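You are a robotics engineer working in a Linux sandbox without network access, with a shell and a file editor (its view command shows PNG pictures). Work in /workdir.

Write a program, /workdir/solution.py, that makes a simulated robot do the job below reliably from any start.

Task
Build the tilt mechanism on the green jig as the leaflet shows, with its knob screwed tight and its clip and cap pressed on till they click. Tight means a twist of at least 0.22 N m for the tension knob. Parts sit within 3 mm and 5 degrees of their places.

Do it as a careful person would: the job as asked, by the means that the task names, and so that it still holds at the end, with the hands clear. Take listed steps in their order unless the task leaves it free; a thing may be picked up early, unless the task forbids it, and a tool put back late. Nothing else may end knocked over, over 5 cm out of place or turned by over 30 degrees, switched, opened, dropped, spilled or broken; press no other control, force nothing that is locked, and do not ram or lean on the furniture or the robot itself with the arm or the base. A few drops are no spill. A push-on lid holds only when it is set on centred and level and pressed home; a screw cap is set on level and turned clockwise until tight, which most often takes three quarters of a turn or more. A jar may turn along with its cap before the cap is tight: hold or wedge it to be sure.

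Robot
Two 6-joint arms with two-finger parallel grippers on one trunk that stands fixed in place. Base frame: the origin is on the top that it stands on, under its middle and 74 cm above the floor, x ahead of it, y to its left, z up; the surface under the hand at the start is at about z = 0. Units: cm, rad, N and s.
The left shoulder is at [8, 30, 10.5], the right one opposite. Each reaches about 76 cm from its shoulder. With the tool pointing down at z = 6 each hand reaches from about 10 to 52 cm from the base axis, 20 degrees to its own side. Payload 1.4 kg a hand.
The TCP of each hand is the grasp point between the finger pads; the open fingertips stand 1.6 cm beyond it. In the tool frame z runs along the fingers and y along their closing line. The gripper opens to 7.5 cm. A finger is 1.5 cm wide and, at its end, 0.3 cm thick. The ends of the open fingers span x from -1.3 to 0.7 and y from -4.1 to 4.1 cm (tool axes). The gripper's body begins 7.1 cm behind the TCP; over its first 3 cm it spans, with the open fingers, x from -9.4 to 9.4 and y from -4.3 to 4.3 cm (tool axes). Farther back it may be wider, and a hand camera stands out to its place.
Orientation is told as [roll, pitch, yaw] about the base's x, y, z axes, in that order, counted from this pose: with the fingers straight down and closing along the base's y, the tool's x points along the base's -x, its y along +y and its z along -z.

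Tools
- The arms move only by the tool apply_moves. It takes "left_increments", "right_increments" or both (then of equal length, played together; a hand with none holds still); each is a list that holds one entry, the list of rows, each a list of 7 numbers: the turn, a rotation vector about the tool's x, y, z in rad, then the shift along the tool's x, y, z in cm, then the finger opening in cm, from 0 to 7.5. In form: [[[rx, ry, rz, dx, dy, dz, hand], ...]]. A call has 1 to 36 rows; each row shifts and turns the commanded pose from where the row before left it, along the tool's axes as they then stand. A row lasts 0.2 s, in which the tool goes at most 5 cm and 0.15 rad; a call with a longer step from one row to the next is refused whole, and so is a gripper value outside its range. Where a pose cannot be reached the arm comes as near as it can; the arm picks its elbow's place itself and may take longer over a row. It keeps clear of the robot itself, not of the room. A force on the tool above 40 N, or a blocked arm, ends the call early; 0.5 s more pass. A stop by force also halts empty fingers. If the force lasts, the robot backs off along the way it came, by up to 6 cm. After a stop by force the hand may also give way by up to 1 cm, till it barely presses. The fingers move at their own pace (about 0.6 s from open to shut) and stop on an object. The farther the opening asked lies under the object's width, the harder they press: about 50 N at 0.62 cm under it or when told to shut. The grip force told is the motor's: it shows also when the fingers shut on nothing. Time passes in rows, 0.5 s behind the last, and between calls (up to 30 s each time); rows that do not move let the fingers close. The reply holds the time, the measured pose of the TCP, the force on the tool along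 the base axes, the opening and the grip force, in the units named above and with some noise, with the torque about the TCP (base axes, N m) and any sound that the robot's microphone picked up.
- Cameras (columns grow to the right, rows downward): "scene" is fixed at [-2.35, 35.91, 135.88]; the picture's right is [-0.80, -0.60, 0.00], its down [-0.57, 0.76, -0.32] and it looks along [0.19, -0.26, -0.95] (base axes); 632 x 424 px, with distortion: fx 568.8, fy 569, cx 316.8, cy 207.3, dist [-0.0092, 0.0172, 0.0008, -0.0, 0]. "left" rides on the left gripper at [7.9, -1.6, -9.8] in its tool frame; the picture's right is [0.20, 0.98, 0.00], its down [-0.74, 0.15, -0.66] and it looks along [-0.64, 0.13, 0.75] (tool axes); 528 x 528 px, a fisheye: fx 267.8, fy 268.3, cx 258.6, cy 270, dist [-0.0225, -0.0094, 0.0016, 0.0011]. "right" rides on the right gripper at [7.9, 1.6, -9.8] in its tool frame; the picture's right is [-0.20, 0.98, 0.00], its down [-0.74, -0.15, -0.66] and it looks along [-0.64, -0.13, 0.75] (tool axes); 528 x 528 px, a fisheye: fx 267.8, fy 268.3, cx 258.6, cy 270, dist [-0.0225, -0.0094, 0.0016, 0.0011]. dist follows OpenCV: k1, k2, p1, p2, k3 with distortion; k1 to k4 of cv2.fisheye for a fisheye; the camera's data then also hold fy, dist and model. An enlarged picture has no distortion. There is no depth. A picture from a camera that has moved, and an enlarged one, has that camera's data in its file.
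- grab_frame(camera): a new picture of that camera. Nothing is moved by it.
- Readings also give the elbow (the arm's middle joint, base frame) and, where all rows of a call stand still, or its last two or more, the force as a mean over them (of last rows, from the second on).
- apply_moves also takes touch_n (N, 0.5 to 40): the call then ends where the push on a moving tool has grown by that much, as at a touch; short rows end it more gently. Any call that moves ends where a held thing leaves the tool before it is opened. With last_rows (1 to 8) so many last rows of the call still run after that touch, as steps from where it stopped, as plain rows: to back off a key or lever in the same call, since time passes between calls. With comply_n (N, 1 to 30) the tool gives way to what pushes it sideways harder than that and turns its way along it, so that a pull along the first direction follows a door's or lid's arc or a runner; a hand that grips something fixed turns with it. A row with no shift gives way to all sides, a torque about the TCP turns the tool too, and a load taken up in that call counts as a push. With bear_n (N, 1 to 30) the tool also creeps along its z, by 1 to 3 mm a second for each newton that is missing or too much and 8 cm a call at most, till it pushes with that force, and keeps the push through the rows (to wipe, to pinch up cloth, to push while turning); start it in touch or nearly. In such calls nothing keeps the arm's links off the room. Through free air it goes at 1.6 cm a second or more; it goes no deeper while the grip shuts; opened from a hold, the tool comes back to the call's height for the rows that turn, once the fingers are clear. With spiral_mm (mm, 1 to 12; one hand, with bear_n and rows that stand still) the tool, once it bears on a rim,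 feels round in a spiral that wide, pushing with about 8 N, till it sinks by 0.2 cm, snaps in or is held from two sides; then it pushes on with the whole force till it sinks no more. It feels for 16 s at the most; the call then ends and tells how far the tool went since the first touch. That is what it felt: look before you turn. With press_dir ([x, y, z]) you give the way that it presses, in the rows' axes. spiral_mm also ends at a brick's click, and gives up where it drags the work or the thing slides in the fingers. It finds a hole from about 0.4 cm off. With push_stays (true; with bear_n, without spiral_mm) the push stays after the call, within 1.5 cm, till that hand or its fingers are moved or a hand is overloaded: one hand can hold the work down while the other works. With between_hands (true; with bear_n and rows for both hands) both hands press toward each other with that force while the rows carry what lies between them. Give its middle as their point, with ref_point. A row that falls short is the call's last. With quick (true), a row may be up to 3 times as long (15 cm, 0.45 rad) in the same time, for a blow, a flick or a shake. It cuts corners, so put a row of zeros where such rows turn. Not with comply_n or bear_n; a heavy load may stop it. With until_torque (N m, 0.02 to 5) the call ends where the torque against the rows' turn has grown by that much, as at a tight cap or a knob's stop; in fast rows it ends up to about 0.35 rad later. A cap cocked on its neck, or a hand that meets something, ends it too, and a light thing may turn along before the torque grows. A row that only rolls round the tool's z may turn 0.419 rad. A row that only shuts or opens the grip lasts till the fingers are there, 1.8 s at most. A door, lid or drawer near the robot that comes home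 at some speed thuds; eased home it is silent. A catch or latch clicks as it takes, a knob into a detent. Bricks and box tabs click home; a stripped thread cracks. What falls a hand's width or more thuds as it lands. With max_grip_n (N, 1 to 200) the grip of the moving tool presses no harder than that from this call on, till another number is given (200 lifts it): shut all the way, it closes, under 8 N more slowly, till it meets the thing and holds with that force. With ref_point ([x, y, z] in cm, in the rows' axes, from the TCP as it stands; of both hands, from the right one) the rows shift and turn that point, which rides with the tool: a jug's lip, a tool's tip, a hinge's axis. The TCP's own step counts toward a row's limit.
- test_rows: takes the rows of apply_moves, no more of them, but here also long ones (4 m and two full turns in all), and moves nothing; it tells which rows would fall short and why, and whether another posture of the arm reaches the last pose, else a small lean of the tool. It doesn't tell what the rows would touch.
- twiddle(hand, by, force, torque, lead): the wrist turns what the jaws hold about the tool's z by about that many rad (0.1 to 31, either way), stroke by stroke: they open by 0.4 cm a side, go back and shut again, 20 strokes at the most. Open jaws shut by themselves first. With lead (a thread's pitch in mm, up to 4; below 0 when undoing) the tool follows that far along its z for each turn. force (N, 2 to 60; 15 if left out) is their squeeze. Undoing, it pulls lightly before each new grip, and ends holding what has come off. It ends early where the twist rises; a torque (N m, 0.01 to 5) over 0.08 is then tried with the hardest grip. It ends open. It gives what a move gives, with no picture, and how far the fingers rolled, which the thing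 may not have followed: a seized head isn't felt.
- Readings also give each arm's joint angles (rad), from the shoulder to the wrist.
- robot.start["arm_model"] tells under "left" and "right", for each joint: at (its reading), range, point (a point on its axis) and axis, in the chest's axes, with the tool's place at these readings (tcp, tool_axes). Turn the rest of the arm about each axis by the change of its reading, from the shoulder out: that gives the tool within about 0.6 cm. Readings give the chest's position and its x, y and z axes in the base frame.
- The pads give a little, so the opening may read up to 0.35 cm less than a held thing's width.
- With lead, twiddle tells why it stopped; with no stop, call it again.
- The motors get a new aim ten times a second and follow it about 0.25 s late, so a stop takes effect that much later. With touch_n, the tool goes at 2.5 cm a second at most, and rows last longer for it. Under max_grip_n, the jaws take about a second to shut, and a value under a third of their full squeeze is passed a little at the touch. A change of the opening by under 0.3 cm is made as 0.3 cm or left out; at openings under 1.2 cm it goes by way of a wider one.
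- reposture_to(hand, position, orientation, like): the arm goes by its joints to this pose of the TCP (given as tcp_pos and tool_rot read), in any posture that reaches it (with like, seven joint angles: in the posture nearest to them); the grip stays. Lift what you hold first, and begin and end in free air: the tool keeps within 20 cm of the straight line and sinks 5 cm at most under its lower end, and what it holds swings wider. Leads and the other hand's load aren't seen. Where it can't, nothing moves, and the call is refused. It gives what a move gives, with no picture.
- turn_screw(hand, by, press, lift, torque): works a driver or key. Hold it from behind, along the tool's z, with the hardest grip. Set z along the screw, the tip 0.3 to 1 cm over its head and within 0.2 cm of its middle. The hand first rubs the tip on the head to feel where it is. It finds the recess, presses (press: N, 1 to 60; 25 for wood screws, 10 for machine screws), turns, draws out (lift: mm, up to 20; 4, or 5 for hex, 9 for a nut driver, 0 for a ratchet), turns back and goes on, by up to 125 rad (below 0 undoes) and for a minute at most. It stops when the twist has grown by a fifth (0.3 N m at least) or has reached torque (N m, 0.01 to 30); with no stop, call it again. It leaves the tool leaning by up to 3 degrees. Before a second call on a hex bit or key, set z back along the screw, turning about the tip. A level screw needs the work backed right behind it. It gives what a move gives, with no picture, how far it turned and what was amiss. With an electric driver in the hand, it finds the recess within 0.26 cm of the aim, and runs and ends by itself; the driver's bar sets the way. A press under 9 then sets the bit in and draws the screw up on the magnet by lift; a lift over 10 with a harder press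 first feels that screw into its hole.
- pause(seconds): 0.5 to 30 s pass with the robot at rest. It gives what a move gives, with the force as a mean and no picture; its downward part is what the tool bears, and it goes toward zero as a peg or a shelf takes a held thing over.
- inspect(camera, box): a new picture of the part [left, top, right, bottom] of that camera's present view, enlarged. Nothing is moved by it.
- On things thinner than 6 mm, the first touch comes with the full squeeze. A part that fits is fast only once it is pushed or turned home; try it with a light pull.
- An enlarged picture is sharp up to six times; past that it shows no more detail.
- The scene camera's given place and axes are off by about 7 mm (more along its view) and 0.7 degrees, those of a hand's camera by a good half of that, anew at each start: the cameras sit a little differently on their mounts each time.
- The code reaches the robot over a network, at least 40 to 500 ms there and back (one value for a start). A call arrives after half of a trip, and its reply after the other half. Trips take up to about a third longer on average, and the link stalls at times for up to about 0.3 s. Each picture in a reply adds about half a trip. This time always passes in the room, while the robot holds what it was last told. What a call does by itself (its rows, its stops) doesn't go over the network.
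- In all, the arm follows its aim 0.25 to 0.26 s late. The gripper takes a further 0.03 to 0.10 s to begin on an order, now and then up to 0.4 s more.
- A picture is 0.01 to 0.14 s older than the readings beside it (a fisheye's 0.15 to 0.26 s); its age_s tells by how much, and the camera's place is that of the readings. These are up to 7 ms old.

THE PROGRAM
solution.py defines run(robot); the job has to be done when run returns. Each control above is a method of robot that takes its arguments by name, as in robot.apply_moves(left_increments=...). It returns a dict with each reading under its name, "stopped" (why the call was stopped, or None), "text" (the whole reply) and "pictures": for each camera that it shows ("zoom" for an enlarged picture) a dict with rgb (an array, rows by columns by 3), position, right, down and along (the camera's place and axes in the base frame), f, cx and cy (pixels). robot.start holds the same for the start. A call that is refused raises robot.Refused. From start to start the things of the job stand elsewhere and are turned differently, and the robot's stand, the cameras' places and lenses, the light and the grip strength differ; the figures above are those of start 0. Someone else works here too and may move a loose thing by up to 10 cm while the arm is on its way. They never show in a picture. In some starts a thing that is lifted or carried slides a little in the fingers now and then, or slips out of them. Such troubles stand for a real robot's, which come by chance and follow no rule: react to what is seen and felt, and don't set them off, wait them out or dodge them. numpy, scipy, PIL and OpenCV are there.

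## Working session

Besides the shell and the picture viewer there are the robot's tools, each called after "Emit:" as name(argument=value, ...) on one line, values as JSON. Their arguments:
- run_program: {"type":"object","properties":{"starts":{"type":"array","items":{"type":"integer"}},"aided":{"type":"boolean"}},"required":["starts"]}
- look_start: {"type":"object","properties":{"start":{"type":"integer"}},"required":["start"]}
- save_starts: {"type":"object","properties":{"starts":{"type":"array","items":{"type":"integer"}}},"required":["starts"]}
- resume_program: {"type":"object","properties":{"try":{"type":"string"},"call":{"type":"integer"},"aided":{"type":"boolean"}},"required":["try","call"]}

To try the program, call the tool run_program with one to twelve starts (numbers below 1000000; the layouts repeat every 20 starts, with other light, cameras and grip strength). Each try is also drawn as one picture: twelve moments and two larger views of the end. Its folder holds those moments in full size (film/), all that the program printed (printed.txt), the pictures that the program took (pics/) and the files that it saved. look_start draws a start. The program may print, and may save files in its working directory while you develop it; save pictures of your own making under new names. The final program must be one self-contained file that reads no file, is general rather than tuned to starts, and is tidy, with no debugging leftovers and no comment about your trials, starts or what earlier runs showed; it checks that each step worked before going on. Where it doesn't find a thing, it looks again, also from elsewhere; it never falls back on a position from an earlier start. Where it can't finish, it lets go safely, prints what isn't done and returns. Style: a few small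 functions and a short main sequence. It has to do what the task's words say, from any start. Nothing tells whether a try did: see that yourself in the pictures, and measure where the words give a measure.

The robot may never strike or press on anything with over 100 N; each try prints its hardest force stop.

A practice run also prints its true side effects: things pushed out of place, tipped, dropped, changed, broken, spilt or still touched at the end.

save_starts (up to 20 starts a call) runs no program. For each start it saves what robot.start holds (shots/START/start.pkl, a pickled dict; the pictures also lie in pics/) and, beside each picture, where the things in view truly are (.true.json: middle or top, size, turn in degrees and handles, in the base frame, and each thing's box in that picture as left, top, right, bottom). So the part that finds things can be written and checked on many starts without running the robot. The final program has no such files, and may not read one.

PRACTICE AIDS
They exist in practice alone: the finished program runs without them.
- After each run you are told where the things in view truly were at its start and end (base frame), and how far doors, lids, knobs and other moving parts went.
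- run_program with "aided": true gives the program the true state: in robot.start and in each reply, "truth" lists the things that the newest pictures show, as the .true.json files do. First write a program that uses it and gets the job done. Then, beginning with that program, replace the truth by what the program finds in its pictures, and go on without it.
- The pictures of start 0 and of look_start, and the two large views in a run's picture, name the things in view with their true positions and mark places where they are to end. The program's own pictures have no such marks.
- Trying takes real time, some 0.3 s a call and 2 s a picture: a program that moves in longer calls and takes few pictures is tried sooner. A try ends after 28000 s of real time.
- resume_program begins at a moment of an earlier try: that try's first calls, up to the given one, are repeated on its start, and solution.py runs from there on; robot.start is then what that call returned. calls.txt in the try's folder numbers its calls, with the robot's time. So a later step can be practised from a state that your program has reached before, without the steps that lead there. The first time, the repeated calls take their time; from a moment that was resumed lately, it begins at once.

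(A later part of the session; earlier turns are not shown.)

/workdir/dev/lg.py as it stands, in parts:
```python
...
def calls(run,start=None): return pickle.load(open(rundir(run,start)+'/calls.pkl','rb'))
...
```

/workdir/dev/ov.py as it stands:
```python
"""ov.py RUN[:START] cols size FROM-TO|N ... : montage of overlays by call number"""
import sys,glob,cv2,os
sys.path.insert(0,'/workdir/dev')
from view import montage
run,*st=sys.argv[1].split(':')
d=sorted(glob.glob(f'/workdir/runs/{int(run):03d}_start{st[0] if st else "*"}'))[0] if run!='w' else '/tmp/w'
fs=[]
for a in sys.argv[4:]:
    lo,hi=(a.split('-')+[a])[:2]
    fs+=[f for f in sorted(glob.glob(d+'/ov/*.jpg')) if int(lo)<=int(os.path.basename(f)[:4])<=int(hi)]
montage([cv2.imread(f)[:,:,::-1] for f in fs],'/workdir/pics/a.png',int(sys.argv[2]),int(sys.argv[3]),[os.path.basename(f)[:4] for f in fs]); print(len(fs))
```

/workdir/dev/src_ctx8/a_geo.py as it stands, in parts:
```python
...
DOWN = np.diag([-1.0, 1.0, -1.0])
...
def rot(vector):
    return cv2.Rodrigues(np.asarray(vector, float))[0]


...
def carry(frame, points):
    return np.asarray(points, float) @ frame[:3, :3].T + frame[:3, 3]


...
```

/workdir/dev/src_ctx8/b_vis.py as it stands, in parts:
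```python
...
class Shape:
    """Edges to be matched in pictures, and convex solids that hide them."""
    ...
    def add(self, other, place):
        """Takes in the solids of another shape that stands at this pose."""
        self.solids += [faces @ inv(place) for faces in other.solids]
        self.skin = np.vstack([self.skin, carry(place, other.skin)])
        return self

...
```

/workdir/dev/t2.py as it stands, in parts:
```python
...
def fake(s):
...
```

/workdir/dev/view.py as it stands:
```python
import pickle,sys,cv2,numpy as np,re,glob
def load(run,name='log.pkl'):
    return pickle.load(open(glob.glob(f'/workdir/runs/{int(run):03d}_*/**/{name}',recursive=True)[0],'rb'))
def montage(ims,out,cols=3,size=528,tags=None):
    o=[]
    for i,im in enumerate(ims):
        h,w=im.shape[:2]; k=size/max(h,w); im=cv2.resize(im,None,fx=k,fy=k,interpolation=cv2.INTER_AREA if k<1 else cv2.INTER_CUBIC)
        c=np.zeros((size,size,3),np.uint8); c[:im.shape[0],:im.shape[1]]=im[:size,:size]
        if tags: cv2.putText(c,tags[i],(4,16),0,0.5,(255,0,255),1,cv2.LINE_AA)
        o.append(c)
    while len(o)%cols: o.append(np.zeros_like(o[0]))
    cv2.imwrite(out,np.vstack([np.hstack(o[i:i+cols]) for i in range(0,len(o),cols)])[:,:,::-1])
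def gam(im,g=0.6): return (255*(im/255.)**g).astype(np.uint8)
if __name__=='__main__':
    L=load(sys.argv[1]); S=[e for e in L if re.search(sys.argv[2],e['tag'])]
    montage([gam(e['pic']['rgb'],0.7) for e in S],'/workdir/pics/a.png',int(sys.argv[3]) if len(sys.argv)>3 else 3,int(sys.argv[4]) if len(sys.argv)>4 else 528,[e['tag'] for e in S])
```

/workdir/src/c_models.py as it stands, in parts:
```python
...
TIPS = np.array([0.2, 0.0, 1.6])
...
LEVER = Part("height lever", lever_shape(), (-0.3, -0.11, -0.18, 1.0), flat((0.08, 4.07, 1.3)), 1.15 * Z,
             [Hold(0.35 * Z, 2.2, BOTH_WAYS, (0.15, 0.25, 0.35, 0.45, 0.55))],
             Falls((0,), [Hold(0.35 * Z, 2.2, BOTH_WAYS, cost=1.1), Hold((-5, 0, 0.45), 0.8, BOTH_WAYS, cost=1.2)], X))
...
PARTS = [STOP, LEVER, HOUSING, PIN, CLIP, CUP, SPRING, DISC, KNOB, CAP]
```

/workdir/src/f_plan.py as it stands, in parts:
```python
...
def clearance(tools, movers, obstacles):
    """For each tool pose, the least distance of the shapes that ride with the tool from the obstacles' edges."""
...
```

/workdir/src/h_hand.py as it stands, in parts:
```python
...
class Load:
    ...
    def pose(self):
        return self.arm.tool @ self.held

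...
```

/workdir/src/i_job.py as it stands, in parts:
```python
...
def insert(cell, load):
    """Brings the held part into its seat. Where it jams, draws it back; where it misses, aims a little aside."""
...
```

View /workdir/runs/029_start153/film.png

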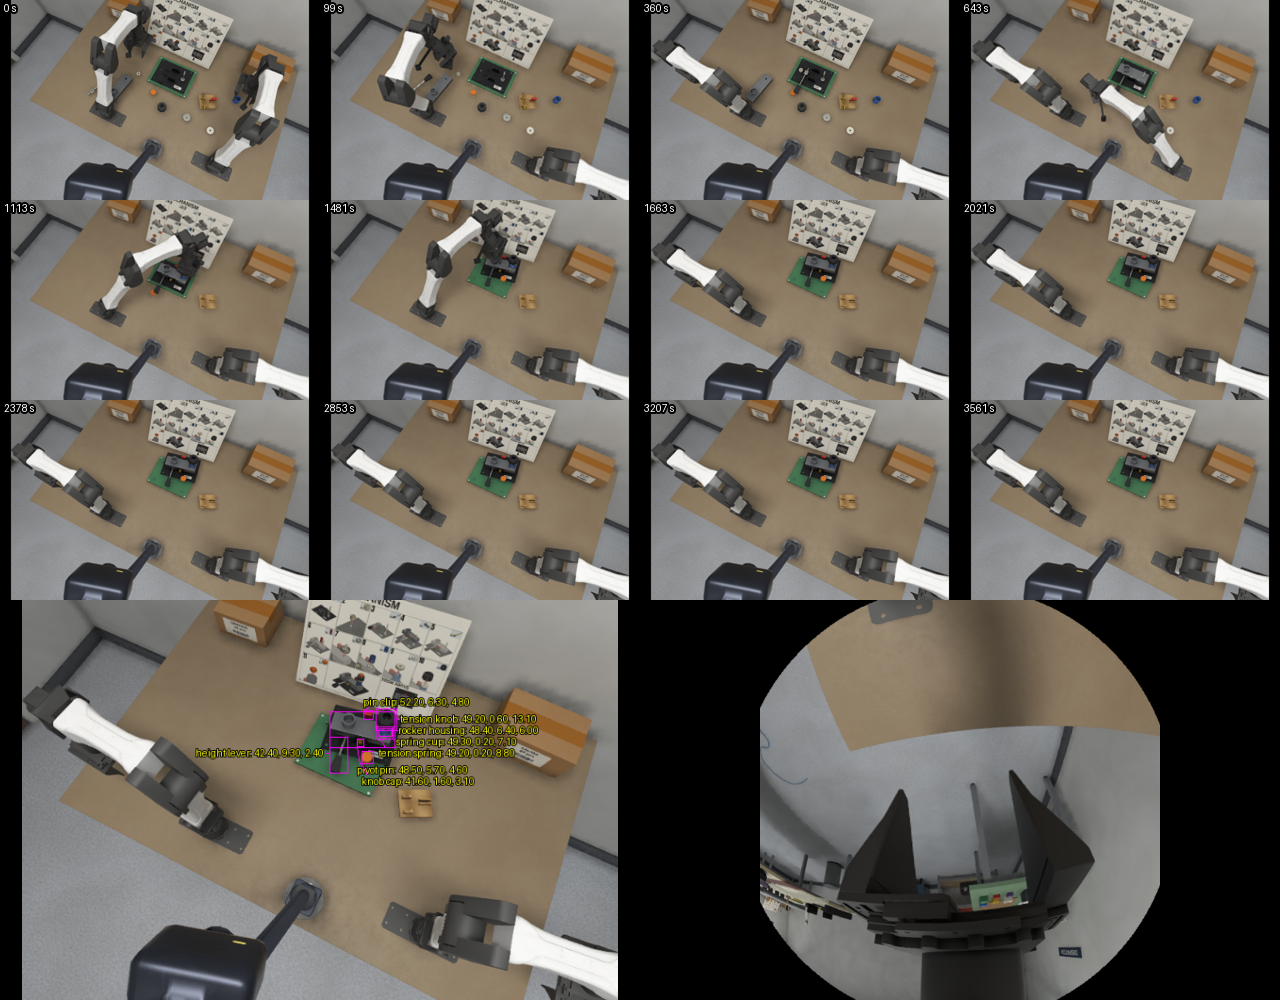

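```bash
cd /workdir/runs; python3 - <<'E'
import pickle,numpy as np
np.set_printoptions(precision=2,suppress=True,linewidth=200)
s,l=pickle.load(open('/workdir/runs/029_start153/calls.pkl','rb'))
for i,(n,k,r) in enumerate(l):
    if 876<=i<=897:
        t={x['name']:x for x in r.get('truth') or []}
        rows=next(iter(k.values()))[0] if n=='apply_moves' else []
        print(i,n,len(rows),rows[-1][6] if rows else '',r.get('left_tcp_pos'),r.get('left_tool_rot'),r.get('left_grip_width'),r.get('left_ft_force'),r.get('stopped'),[(a,t[a]['centre'],t[a]['yaw']) for a in ('tension knob','rocker housing') if a in t], list(r.get('pictures') or []))
E
```

```text
876 apply_moves 18 6.0 [40.96, 0.88, 13.87] [-0.056, -0.461, 0.501] 6.01 [-1.9, 2.6, -1.6] None [('tension knob', [41.4, 1.8, 12.1], 153.0), ('rocker housing', [41.4, 8.0, 5.4], -90.0)] []
877 apply_moves 1 0.0 [41.0, 0.86, 13.88] [-0.051, -0.457, 0.508] 4.68 [-0.1, 0.7, 1.0] None [('tension knob', [41.4, 1.8, 12.1], 153.0), ('rocker housing', [41.4, 8.0, 5.4], -90.0)] []
878 apply_moves 17 0.0 [41.36, 1.21, 14.05] [0.014, -0.513, -0.956] 4.68 [4.4, -1.9, 4.5] stopped in row 11 (left hand): the torque grew by the amount asked; the commanded pose is now the measured one [('tension knob', [41.4, 1.8, 12.1], 70.0), ('rocker housing', [41.5, 8.1, 5.4], -90.0)] []
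879 apply_moves 1 0.0 [41.37, 1.26, 14.0] [0.011, -0.515, -0.958] 4.68 [2.3, -4.7, 5.6] None [('tension knob', [41.4, 1.8, 12.1], 70.0), ('rocker housing', [41.5, 8.1, 5.4], -90.0)] []
880 pause 0  [41.37, 1.26, 14.0] [0.011, -0.515, -0.958] 4.68 [2.2, -3.1, 5.0] None [('tension knob', [41.4, 1.8, 12.1], 70.0), ('rocker housing', [41.5, 8.1, 5.4], -90.0)] []
881 apply_moves 1 0.0 [41.38, 1.27, 13.97] [0.01, -0.52, -0.995] 4.68 [-2.4, -0.4, 2.4] None [('tension knob', [41.4, 1.8, 12.1], 68.0), ('rocker housing', [41.5, 8.1, 5.4], -90.0)] []
882 pause 0  [41.38, 1.27, 13.97] [0.01, -0.52, -0.996] 4.68 [-3.0, -0.7, 3.0] None [('tension knob', [41.4, 1.8, 12.1], 68.0), ('rocker housing', [41.5, 8.1, 5.4], -90.0)] []
883 apply_moves 1 0.0 [41.42, 1.28, 13.98] [0.016, -0.511, -1.07] 4.68 [-1.1, -4.1, 4.7] None [('tension knob', [41.4, 1.8, 12.1], 64.0), ('rocker housing', [41.5, 8.1, 5.4], -90.0)] []
884 pause 0  [41.41, 1.28, 13.97] [0.016, -0.511, -1.073] 4.68 [-0.6, -3.5, 3.5] None [('tension knob', [41.4, 1.8, 12.1], 64.0), ('rocker housing', [41.5, 8.1, 5.4], -90.0)] []
885 apply_moves 1 0.0 [41.43, 1.26, 14.0] [0.014, -0.515, -1.068] 4.68 [-8.8, 3.2, -4.9] None [('tension knob', [41.4, 1.8, 12.1], 64.0), ('rocker housing', [41.5, 8.1, 5.4], -90.0)] []
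886 apply_moves 1 5.890000000000001 [41.38, 1.26, 13.96] [0.011, -0.515, -1.056] 5.89 [2.0, -1.5, 2.4] None [('tension knob', [41.4, 1.8, 12.1], 64.0), ('rocker housing', [41.5, 8.1, 5.4], -90.0)] []
887 apply_moves 5 5.890000000000001 [40.04, 3.86, 19.6] [0.011, -0.513, -1.032] 5.89 [-2.8, 0.6, -2.3] None [('tension knob', [41.4, 1.8, 12.1], 64.0), ('rocker housing', [41.5, 8.1, 5.4], -90.0)] []
888 apply_moves 33 5.890000000000001 [7.56, 52.54, 17.17] [0.01, -0.241, 1.434] 5.89 [0.5, 2.8, 1.6] None [('tension knob', [41.4, 1.8, 12.1], 64.0), ('rocker housing', [41.5, 8.1, 5.4], -90.0)] []
889 pause 0  [7.54, 52.54, 17.17] [0.01, -0.241, 1.436] 5.89 [0.6, 2.2, 2.5] None [('tension knob', [41.4, 1.8, 12.1], 64.0), ('rocker housing', [41.5, 8.1, 5.4], -90.0)] []
890 grab_frame 0  None None None None None [('tension knob', [41.4, 1.8, 12.1], 64.0), ('rocker housing', [41.5, 8.1, 5.4], -90.0)] ['scene']
891 test_rows 0  None None None None None [('tension knob', [41.4, 1.8, 12.1], 64.0), ('rocker housing', [41.5, 8.1, 5.4], -90.0)] []
892 test_rows 0  None None None None None [('tension knob', [41.4, 1.8, 12.1], 64.0), ('rocker housing', [41.5, 8.1, 5.4], -90.0)] []
893 apply_moves 1 5.2 [7.52, 52.53, 17.16] [0.014, -0.239, 1.438] 5.18 [-0.9, -2.4, -2.2] None [('tension knob', [41.4, 1.8, 12.1], 64.0), ('rocker housing', [41.5, 8.1, 5.4], -90.0)] []
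894 apply_moves 23 5.2 [25.05, 14.7, 8.81] [0.008, -0.485, -0.784] 5.18 [1.1, -0.8, 1.8] None [('tension knob', [41.4, 1.8, 12.1], 64.0), ('rocker housing', [41.5, 8.1, 5.4], -90.0)] []
895 pause 0  [25.05, 14.7, 8.8] [0.008, -0.485, -0.784] 5.18 [1.5, -0.9, 1.8] None [('tension knob', [41.4, 1.8, 12.1], 64.0), ('rocker housing', [41.5, 8.1, 5.4], -90.0)] []
896 inspect 0  None None None None None [('tension knob', [41.4, 1.8, 12.1], 64.0), ('rocker housing', [41.5, 8.1, 5.4], -90.0)] ['zoom']
897 apply_moves 3 5.2 [26.47, 13.26, 5.11] [0.009, -0.487, -0.792] 5.18 [0.0, 0.7, 2.4] None [('tension knob', [41.4, 1.8, 12.1], 64.0), ('rocker housing', [41.5, 8.1, 5.4], -90.0)] []
```

```bash
cd /workdir/runs; python3 - <<'E'
import pickle,numpy as np
np.set_printoptions(precision=2,suppress=True,linewidth=200)
s,l=pickle.load(open('/workdir/runs/029_start153/calls.pkl','rb'))
for i,(n,k,r) in enumerate(l):
    if 907<=i<=918:
        t={x['name']:x for x in r.get('truth') or []}
        rows=next(iter(k.values()))[0] if n=='apply_moves' else []
        print(i,n,len(rows),rows[-1][6] if rows else '',r.get('left_tcp_pos'),r.get('left_tool_rot'),r.get('left_grip_width'),r.get('left_ft_force'),r.get('stopped'),[(a,t[a]['centre'],t[a]['yaw']) for a in ('tension knob','rocker housing') if a in t], list(r.get('pictures') or []))
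import sys; sys.path.insert(0,'/workdir'); from solution import *
r=l[909][2]; T=pose(r['left_tcp_pos'],Rotation.from_euler('xyz',r['left_tool_rot']).as_matrix()@DOWN)
for row in l[912][1]['left_increments'][0]:
    T=T@pose(row[3:6],rot(row[:3])); print(T[:3,3],carry(T,TIPS))
E
cd ..; python3 dev/ov.py 29:153 3 400 897 912 922
```

```text
907 apply_moves 1 0.0 [27.22, 12.88, 3.1] [0.015, -0.485, -0.819] 3.04 [0.3, -1.2, 0.4] None [('tension knob', [41.4, 1.8, 12.1], 64.0), ('rocker housing', [41.5, 8.1, 5.4], -90.0)] []
908 pause 0  [27.22, 12.88, 3.1] [0.015, -0.485, -0.819] 3.04 [0.0, 0.0, 0.2] None [('tension knob', [41.4, 1.8, 12.1], 64.0), ('rocker housing', [41.5, 8.1, 5.4], -90.0)] []
909 apply_moves 2 0.0 [27.15, 12.59, 5.35] [0.018, -0.482, -0.805] 3.04 [4.1, -0.9, -8.5] None [('tension knob', [42.3, 1.8, 12.6], 64.0), ('rocker housing', [41.8, 8.0, 6.0], -90.0)] []
910 pause 0  [27.1, 12.66, 5.43] [0.017, -0.482, -0.798] 3.04 [3.5, -2.9, -6.6] None [('tension knob', [42.3, 1.8, 12.7], 64.0), ('rocker housing', [41.8, 8.0, 6.0], -90.0)] []
911 inspect 0  None None None None None [('tension knob', [42.3, 1.8, 12.7], 64.0), ('rocker housing', [41.8, 8.0, 6.0], -90.0)] ['zoom']
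912 apply_moves 16 0.0 [40.9, 1.46, 18.48] [-0.003, -0.528, -0.524] 3.04 [-1.4, 0.3, 1.0] None [('tension knob', [49.2, 0.6, 13.1], 72.0), ('rocker housing', [48.4, 6.4, 6.0], -81.0)] []
913 apply_moves 1 0.0 [40.83, 1.45, 17.98] [-0.002, -0.52, -0.525] 3.04 [2.8, -2.1, 2.4] None [('tension knob', [49.2, 0.6, 13.1], 72.0), ('rocker housing', [48.4, 6.4, 6.0], -81.0)] []
914 pause 0  [40.82, 1.45, 17.97] [-0.002, -0.518, -0.525] 3.04 [0.9, -2.2, 2.1] None [('tension knob', [49.2, 0.6, 13.1], 72.0), ('rocker housing', [48.4, 6.4, 6.0], -81.0)] []
915 grab_frame 0  None None None None None [('tension knob', [49.2, 0.6, 13.1], 72.0), ('rocker housing', [48.4, 6.4, 6.0], -81.0)] ['left']
916 inspect 0  None None None None None [('tension knob', [49.2, 0.6, 13.1], 72.0), ('rocker housing', [48.4, 6.4, 6.0], -81.0)] ['zoom']
917 apply_moves 1 0.0 [40.84, 1.59, 17.28] [0.002, -0.522, -0.522] 3.04 [4.4, -4.0, 3.9] None [('tension knob', [49.2, 0.6, 13.1], 72.0), ('rocker housing', [48.4, 6.4, 6.0], -81.0)] []
918 apply_moves 1 0.0 [40.93, 1.49, 17.42] [-0.001, -0.534, -0.525] 3.04 [4.0, -4.3, 2.1] None [('tension knob', [49.2, 0.6, 13.1], 72.0), ('rocker housing', [48.4, 6.4, 6.0], -81.0)] []
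[27.03 12.37  5.17] [27.45 12.    3.66]
[28.62 11.12  7.31] [29.08 10.74  5.81]
[30.11  9.96  9.44] [30.6   9.56  7.96]
[31.5   8.85 11.58] [32.03  8.44 10.11]
[32.78  7.82 13.69] [33.34  7.4  12.24]
[33.96  6.88 15.78] [34.55  6.44 14.35]
[35.02  6.   17.85] [35.65  5.56 16.43]
[35.98  5.21 19.86] [36.64  4.75 18.46]
[36.83  4.49 21.82] [37.52  4.02 20.43]
[37.58  3.86 23.72] [38.3   3.38 22.36]
[38.21  3.31 25.54] [38.96  2.82 24.2 ]
[38.76  2.84 27.29] [39.54  2.34 25.97]
[39.42  2.29 25.04] [40.15  1.83 23.68]
[40.01  1.81 22.75] [40.68  1.41 21.34]
[40.49  1.42 20.43] [41.1   1.06 18.98]
[40.87  1.11 18.06] [41.42  0.81 16.58]
4
```

View /workdir/pics/a.png

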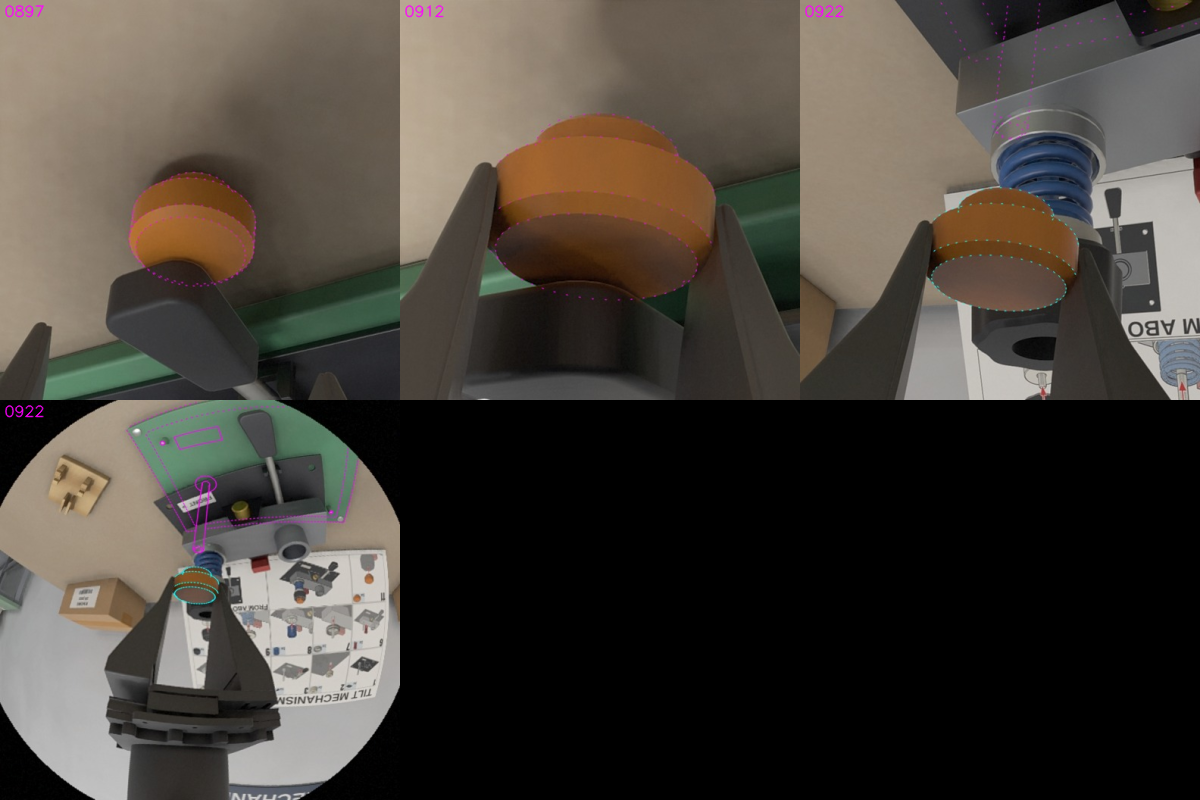

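```bash
cd /workdir; cat > /tmp/c1.py <<'E'
import sys; sys.path.insert(0,'/workdir/dev')
from t2 import *
for s in range(20):
    cell=fake(s); out=[]
    ob=Shape().add(LEVER.shape,LEVER.seat)
    for p in PARTS[2:]:
        if p in cell.places:
            d=clearance([cell.places[p]],[(p.shape,np.eye(4))],ob)[0]
            if d<4: out.append(f'{p.name} {d:.1f}')
    print(s,out,end='; ')
E
python3 /tmp/c1.py; cd runs;  F='TROUBLE\|plan \|DROP\|>>\| fallen\|hover\| grip \|FED\|CONFIRM\|THUMB\|NO PLAN\|HUNCH\|SITS\|PECK'; echo; grep "$F" 029_start155/notes.txt | awk '$1>260' | cut -c1-175 | head -24; echo; grep "$F" 029_start119/notes.txt | awk '$1>480' | cut -c1-175 | head -50
```

```text
0 []; 1 ['knob cap 0.2']; 2 []; 3 []; 4 []; 5 ['rocker housing 3.4']; 6 []; 7 ['tension knob 2.1']; 8 []; 9 ['spring cup 3.4']; 10 ['thrust disc 3.5', 'knob cap 2.2']; 11 []; 12 []; 13 ['knob cap -0.3']; 14 []; 15 []; 16 []; 17 []; 18 []; 19 ['rocker housing 1.7']; 
 262 PECK rocker housing [0.00 0.00 0.00]
 267 PRACTICE DROP at row 0 of 4
 269 TROUBLE the rocker housing isn't between the fingers
 275 fallen rocker housing scene 0.70 183.80 2 est-true [0.87 -1.77 -1.32] tilt 49 est tilt 132.00
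 275 NO PLAN rocker housing [3.58 6.48 6.82] 2
 278 fallen rocker housing scene 0.70 183.09 2 est-true [0.83 -1.79 -1.26] tilt 49 est tilt 131.82
 294 fallen rocker housing left 0.18 41.19 2 est-true [8.32 -17.00 -2.92] tilt 49 est tilt 11.09
 295 fallen rocker housing left 0.85 138.90 2 est-true [5.39 0.80 -3.12] tilt 49 est tilt 113.61
 296 fallen rocker housing left 0.29 88.46 2 est-true [2.87 -19.26 -2.58] tilt 49 est tilt 91.90
 297 fallen rocker housing left 0.78 196.95 2 est-true [6.06 6.14 -1.99] tilt 49 est tilt 114.79
 303 fallen rocker housing left 0.42 141.60 2 est-true [-1.90 -14.81 -2.85] tilt 49 est tilt 27.35
 304 fallen rocker housing left 0.39 133.39 2 est-true [-2.20 -13.07 -1.95] tilt 49 est tilt 27.97
 305 fallen rocker housing left 0.48 112.62 2 est-true [6.37 -0.88 -3.29] tilt 49 est tilt 116.82
 306 fallen rocker housing left 0.21 72.26 0 est-true [2.83 -14.21 -4.31] tilt 49 est tilt 1.26
 312 fallen rocker housing left 0.58 151.56 2 est-true [5.58 -2.97 -3.26] tilt 49 est tilt 128.36
 312 NO PLAN rocker housing [6.28 -7.94 4.03] 2
 316 fallen rocker housing scene 0.71 184.96 2 est-true [0.85 -1.77 -1.30] tilt 49 est tilt 131.96
 332 fallen rocker housing left 0.86 123.22 2 est-true [5.09 1.75 -2.93] tilt 49 est tilt 113.05
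 333 fallen rocker housing left 0.61 227.84 2 est-true [10.09 -13.57 -3.44] tilt 49 est tilt 27.43
 334 fallen rocker housing left 0.58 139.35 2 est-true [1.21 -16.52 -0.63] tilt 49 est tilt 115.87
 335 fallen rocker housing left 1.00 132.00 2 est-true [7.87 7.22 -0.82] tilt 49 est tilt 65.37
 341 fallen rocker housing left 0.33 99.83 2 est-true [0.19 -18.18 -1.91] tilt 49 est tilt 5.04
 342 fallen rocker housing left 0.37 128.13 2 est-true [-2.31 -13.05 -1.92] tilt 49 est tilt 27.97
 343 fallen rocker housing left 0.48 111.23 2 est-true [6.58 1.15 -3.45] tilt 49 est tilt 116.41

 482 grip 1.66 52.40 [1.70 0.70 0.20] [-0.91 -0.00 1.49]
 486 PECK pivot pin [0.00 0.00 0.00]
 523 FED pivot pin 0.23 False [-0.14 2.41 0.34 -0.23 0.04 -0.01] TRUE [-0.10 -0.50 4.00] yaw -90.0 tilt 90
 528 CONFIRM pivot pin 0.73 [-0.00 0.06 0.35 -0.31 0.19 0.09] TRUE [-0.10 -0.50 3.90] yaw -90.0 tilt 90
 545 THUMB pivot pin False [-0.12 4.31 1.72 0.08 -0.12 -0.02] TRUE [0.20 -0.50 4.00] yaw -90.0 tilt 89
 552 plan pin clip 1.09 right 2.37 0.02 0.45 [3.85 -0.47 1.30] [0.00 0.00 0.00] goal tilt 0.00 True
 558 hover [-0.18 -0.04 0.18 -0.08 -0.13 -0.19]
 569 grip 2.30 51.60 [-3.50 -0.80 -0.60] [2.16 -0.01 5.67]
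 573 PECK pin clip [0.00 0.00 0.00]
 581 PRACTICE DROP at row 0 of 4
 582 TROUBLE the pin clip isn't between the fingers
 588 fallen pin clip scene 0.57 22.14 2 est-true [3.12 4.61 -2.67] tilt 0 est tilt 62.61
 589 fallen pin clip scene 0.54 51.38 2 est-true [2.54 5.57 -1.95] tilt 0 est tilt 86.51
 605 fallen pin clip left 0.47 43.03 1 est-true [8.09 -7.93 -3.66] tilt 0 est tilt 86.62
 605 NO PLAN pin clip [13.94 -10.42 0.38] 1
 609 fallen pin clip scene 0.42 47.61 2 est-true [2.50 7.31 -1.91] tilt 0 est tilt 85.66
 610 fallen pin clip scene 0.36 38.59 2 est-true [3.02 5.78 -2.32] tilt 0 est tilt 85.34
 626 fallen pin clip left 0.49 40.74 1 est-true [8.42 -7.97 -3.67] tilt 0 est tilt 86.57
 658 fallen pin clip right 0.38 58.26 2 est-true [7.54 11.64 -2.57] tilt 0 est tilt 107.95
 660 plan pin clip 30.14 left 2.37 -2.12 2.05 [-15.21 12.00 0.33] [0.00 0.00 0.00] goal tilt 1.51 False
 665 fallen pin clip left 0.34 53.01 2 est-true [7.05 10.82 -1.89] tilt 0 est tilt 111.90
 665 hover [-117.87 70.29 24.41 2.21 3.65 0.86]
 665 NO PLAN pin clip [12.44 12.43 3.35] 2
 669 fallen pin clip scene 0.36 30.56 2 est-true [3.08 5.25 -2.70] tilt 0 est tilt 108.73
 670 fallen pin clip scene 0.50 49.76 2 est-true [2.51 6.66 -1.94] tilt 0 est tilt 88.72
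 686 fallen pin clip left 0.47 37.43 1 est-true [8.25 -7.94 -3.69] tilt 0 est tilt 86.55
 718 fallen pin clip right 0.45 65.55 2 est-true [7.41 11.64 -2.51] tilt 0 est tilt 108.98
 718 NO PLAN pin clip [10.11 8.79 2.60] 2
 722 fallen pin clip scene 0.39 31.45 2 est-true [3.02 5.21 -2.62] tilt 0 est tilt 111.47
 723 fallen pin clip scene 0.53 51.55 2 est-true [2.55 5.57 -1.95] tilt 0 est tilt 86.56
 739 fallen pin clip left 0.51 37.50 1 est-true [8.38 -8.14 -3.71] tilt 0 est tilt 86.54
 771 fallen pin clip right 0.33 45.50 2 est-true [7.07 11.71 -2.57] tilt 0 est tilt 112.34
 771 NO PLAN pin clip [8.39 11.23 2.69] 2
 775 fallen pin clip scene 0.40 25.06 2 est-true [3.01 4.72 -2.51] tilt 0 est tilt 84.78
 776 fallen pin clip scene 0.56 54.41 2 est-true [2.51 5.39 -1.88] tilt 0 est tilt 85.13
 792 fallen pin clip left 0.38 38.37 1 est-true [8.44 -7.90 -3.68] tilt 0 est tilt 86.61
 824 fallen pin clip right 0.37 57.39 2 est-true [6.85 11.27 -2.37] tilt 0 est tilt 63.53
 826 plan pin clip 22.08 left 1.19 1.55 0.15 [3.85 -0.47 1.30] [0.00 0.00 0.00] goal tilt 0.00 True
 831 fallen pin clip left 0.29 41.04 2 est-true [7.57 13.42 -2.58] tilt 0 est tilt 112.02
 831 hover [-50.76 -29.76 -102.51 -3.33 1.18 2.08]
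 831 TROUBLE the pin clip lies where no hand gets at it
 832 NO PLAN pin clip [9.73 11.01 2.67] 2
 836 fallen pin clip scene 0.43 33.25 2 est-true [3.13 4.92 -2.76] tilt 0 est tilt 107.61
 837 fallen pin clip scene 0.53 51.24 2 est-true [2.50 5.55 -1.91] tilt 0 est tilt 85.71
 853 fallen pin clip left 0.43 36.36 1 est-true [8.35 -8.07 -3.66] tilt 0 est tilt 86.60
 885 fallen pin clip right 0.33 44.56 1 est-true [8.74 13.95 -3.61] tilt 0 est tilt 86.52
 889 plan pin clip 24.25 left 2.37 1.63 1.55 [-18.00 -9.21 0.33] [0.00 0.00 0.00] goal tilt 1.51 False
 894 fallen pin clip left 0.33 29.82 2 est-true [10.04 16.24 -4.12] tilt 0 est tilt 86.99
 894 hover [-0.52 3.58 -5.01 1.05 2.28 -0.48]
 894 NO PLAN pin clip [13.86 12.95 -0.07] 2
```

```bash
cd /workdir/src; wc -l *.py; cat mk.sh; cat i_job.py
```

```text
    97 a_geo.py
   343 b_vis.py
   260 c_models.py
   211 d_arm.py
   164 e_find.py
   203 f_plan.py
   245 g_cell.py
   231 h_hand.py
   223 i_job.py
   112 y_dev.py
     2 z_all.py
     7 z_drop.py
    18 z_probe.py
    21 z_res.py
     4 z_survey.py
  2141 total
#!/bin/bash
cd /workdir/src; cat [a-x]_*.py y_dev.py "$@" > /workdir/solution.py; python3 -m pyflakes /workdir/solution.py 2>/dev/null; python3 -c "import sys; sys.path.insert(0,'/workdir'); import solution"
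# ---------------------------------------------------------------- the steps of the job

TIGHT = 0.55
PROUD = {CLIP: 1.5, KNOB: 0.6, CAP: 0.3}
PUSH = {PIN: 1.2, CLIP: 2.3, CAP: 1.3}
PECKS = 0.16 * np.array(sorted(itertools.product(range(-3, 4), range(-2, 3)), key=lambda at: np.hypot(0.8 * at[0], at[1]))[:17])


def peck_offsets(load):
    """Offsets at which to try the part, first along the line of sight, which the camera judges least well."""
    way = load.part.way
    if load.part is CLIP:
        return list(np.outer((0, 0, -1, 1, -2, 2, -3, 3, 0), 0.14 * X))
    across = np.cross(way, carry(load.pose, NOSE.get(load.part, 0 * X)) - (load.arm.tool @ load.arm.mount())[:3, 3])
    return list(PECKS @ [np.cross(across, way), across] / norm(across))


def feed(cell, load, aside):
    """Aims the held part at its seat and feeds it in; tells whether it has gone in."""
    arm, part = load.arm, load.part
    proud = PROUD.get(part, 0.0)
    arm.glide(load.tool_at(part.before(0.9) + aside), 1.0)
    align(cell, load, part.before(0.7) + aside)
    for station in (part.mouth - 1.0, 3.3) if part is HOUSING else ():
        slide_in(load, aside, station)
        observe(cell, load, carry(load.pose, -5.7 * X))
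        if load.left() > station + 0.6:
            return False
        arm.settle(load.tool_at(load.offset()), 0.08, np.array([1, 1, 0]))
    if not slide_in(load, aside, proud):
        return False
    press(load, PUSH.get(part, 0.5), load.left() + 0.5)
    arm.glide(arm.tool)
    observe(cell, load, carry(load.jig, load.goal[:3, 3]))
    note("FED", part.name, load.left(), load.clicked, gap(load.jig @ load.goal, load.pose), judge(part))
    show(load.pictures[1], (JIG.shape, load.jig), (load.part.shape, load.pose)); del load.pictures
    return load.clicked or (load.left() < min(proud, 0.6) + (0.3 if part is CAP else 0.6) and load.astray() < 0.9)


def insert(cell, load):
    """Brings the held part into its seat. Where it jams, draws it back; where it misses, aims a little aside."""
    arm, part = load.arm, load.part
    cell.travel(arm, load.tool_at(part.before(1.3)))
    offsets = peck_offsets(load)
    for _ in range(len(offsets)):
        note("PECK", part.name, offsets[0])
        if feed(cell, load, offsets[0]):
            return
        if part is CLIP or load.left() > part.mouth - 0.6:
            offsets.pop(0)
        arm.glide(shifted(arm.tool, (load.left() - part.mouth - 1.3) * part.way), 0.7)
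    raise Trouble(f"the {part.name} doesn't go into its seat")


def circling(cell, load, tool):
    """The tool's pose turned clockwise about the stud, in steps of 0.07 rad, as far as the arm can take it."""
    axis = load.jig @ pose(STUD)
    tools = np.array([axis @ flat(yaw=-0.07 * step) @ inv(axis) @ tool for step in range(40)])
    good = (load.arm.reach(tools)[1] > 0.12) & (clearance(tools, hand_shapes(load.arm, 6.0), cell.obstacles(KNOB)) > 0.5)
    return tools[:np.argmin(np.r_[good, False])]


def nearest(stroke, tool):
    return np.argmin(norm(gap(stroke, tool)[:, :3], axis=1))


def tighten(arm, stroke):
    """Turns on in small steps along the stroke while the twist is high; tells whether the knob got tight."""
    for count, tool in enumerate(stroke[nearest(stroke, arm.tool) + 1:]):
        arm.trace(tool[None])
        arm.rest()
        note("   twist", arm.torque, gap(arm.reading, arm.aim), arm.width)
        if arm.torque[2] > TIGHT or (count > 1 and arm.torque[2] < TIGHT / 3):
            break
    return arm.torque[2] > TIGHT


def screw(cell, load):
    """Turns the knob down the stud, stroke by stroke, until it is tight."""
    arm = load.arm
    grips = [load.jig @ hand_pose(STUD + 11.6 * Z, yaw, 0.45) @ pose(-TIPS) for yaw in np.arange(-0.6, 2.4, 0.1)]
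    stroke = max((circling(cell, load, tool) for tool in grips), key=len)
    note("stroke", len(stroke), len(stroke) and heading(stroke[0] @ pose(axes=DOWN)))
    if len(stroke) < 6:
        raise Trouble("the hand can't turn the tension knob")
    first = circling(cell, load, shifted(arm.tool, -0.4 * Z))
    if len(first) > 2:
        arm.trace(first[2::2], until_torque=0.35)
    for _ in range(int(60 / 0.07 / len(stroke))):
        arm.glide(arm.tool)
        arm.fingers(6.0)
        arm.trace(shifted(stroke, 0.3 * Z)[nearest(stroke, arm.tool)::-2])
        arm.fingers(0)
        free = arm.trace(stroke[2::2], until_torque=0.35)
        note("turned", free, arm.torque, gap(arm.reading, arm.aim), arm.width)
        load.check()
        if not free and tighten(arm, stroke):
            return
    raise Trouble("the tension knob doesn't get tight")


def thumb(cell, load):
    """Pushes a part that has been let go on into its seat, with the shut fingertips."""
    arm, part, way = load.arm, load.part, load.part.way
    back = carry(load.goal, (-2.1, 0, -0.3) if part is PIN else part.shape.skin[:, 2].max() * Z)
    yaw = heading(load.goal @ load.grasp @ pose(axes=DOWN))
    tools = np.array([load.jig @ hand_pose(back, yaw, lean) @ pose(-TIPS) for lean in np.arange(0.05, 0.6, 0.05)])
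    leaning = 0.1 * np.arange(len(tools)) * (-1 if part is PIN else 1)
    tool = tools[np.argmin(strain(arm, tools, -way, 0.0, cell.obstacles(part)) + leaning)]
    arm.fingers(0)
    if part is PIN:
        cell.travel(arm, withdrawn(arm, shifted(tool, -2.5 * way)))
    arm.glide(shifted(tool, -2.5 * way))
    arm.settle(shifted(tool, -1.3 * way), 0.1)
    press(load, PUSH[part] + 0.5, 2.5)
    note("THUMB", part.name, load.clicked, gap(tool, arm.tool), judge(part))
    arm.glide(shifted(arm.tool, -2.0 * way))
    arm.glide(withdrawn(arm, arm.tool))


def confirm(cell, load):
    """Checks that the part that has been let go is home: a push fit by its click, a loose part by sight."""
    part = load.part
    if part in (CLIP, CAP):
        for _ in range(2):
            if not load.clicked:
                thumb(cell, load)
        if not load.clicked:
            raise Trouble(f"the {part.name} doesn't click")
    elif part is not KNOB:
        seat = load.jig @ load.goal
        fit = sight(cell, load.arm, part, seat, 0.6)
        note("CONFIRM", part.name, fit.share, gap(seat, fit.pose), judge(part))
        if fit.share < 0.65 * LEAST_SHARE[part] or norm(gap(seat, fit.pose)[3:]) > 0.8:
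            raise Trouble(f"the {part.name} hasn't stayed in its seat")


def fetch(cell, part):
    """Takes the part in a grip that serves for fitting it, by way of the table if need be; None if it lies in its seat."""
    for _ in range(5):
        plan = hover(cell, part)
        if part not in (PIN, *PROUD) and part.sits(cell.places[part]):
            note("SITS", part.name, judge(part))
            cell.places[part] = part.seat
            return None
        load = pick(cell, part, plan)
        practice_drop(part)
        if load.seats:
            return load
        set_down(cell, load.goal)
        if not part.disorder(load.goal):
            cell.fallen.discard(part)
    raise Trouble(f"the {part.name} can't be brought into a good grip")


def build_in(cell, load):
    checkpoint(load.part.name + " held", cell)
    insert(cell, load)
    if load.part is KNOB:
        screw(cell, load)
    load.arm.glide(load.arm.tool)
    let_go(cell)
    confirm(cell, load)
    cell.built[load.part] = load
    if load.part is PIN and DROP.get("rng"): thumb(cell, load)


def free_hands(cell):
    """After a mishap, puts back what is still held and lifts the open hands off the work."""
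    load = cell.load
    if load and load.arm.width > EMPTY:
        inside = load.astray() < 3 and load.left() < load.part.mouth + 1
        load.arm.glide(shifted(load.arm.tool, (load.left() - load.part.mouth - 1.5) * load.part.way if inside else Z), 0.7)
        set_down(cell, load.origin)
    cell.load = None
    for arm in cell.arms:
        if arm.grip == 0:
            arm.fingers(arm.width + 1.0, max_grip_n=200)
        if arm.tool[2, 3] < 15:
            arm.glide(withdrawn(arm, arm.tool))


def install(cell, part):
    """Fits one part; after a mishap, finds it and tries anew."""
    take_stock(cell, part)
    for attempt in range(6):
        try:
            load = fetch(cell, part)
            return load and build_in(cell, load)
        except Trouble as trouble:
            note("TROUBLE", trouble); print(trouble)
            if attempt == 5:
                raise
        cell.fallen.add(part)
        balked = cell.load and cell.load.arm.width > EMPTY
        free_hands(cell)
        if part is CLIP and balked:
            thumb(cell, cell.built[PIN])


def prepare(cell):
    survey(cell)
    for arm in cell.arms:
        study_fingers(arm)
    for arm in cell.arms:
        study_jig(cell, arm)
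        note('flaws', arm.flaws / FLAW_SPREAD)
    find(cell, SEARCH_ORDER, lookouts(cell))


def work(cell, todo):
    try:
        if JIG not in cell.places: prepare(cell)
        while todo:
            checkpoint(todo[0].name, cell)
            install(cell, todo[0])
            todo.pop(0)
    except Trouble as trouble:
        print(f"Stopped: {trouble}. Not fitted: {', '.join(part.name for part in todo)}.")
    for arm in cell.arms:
        cell.park(arm)
```

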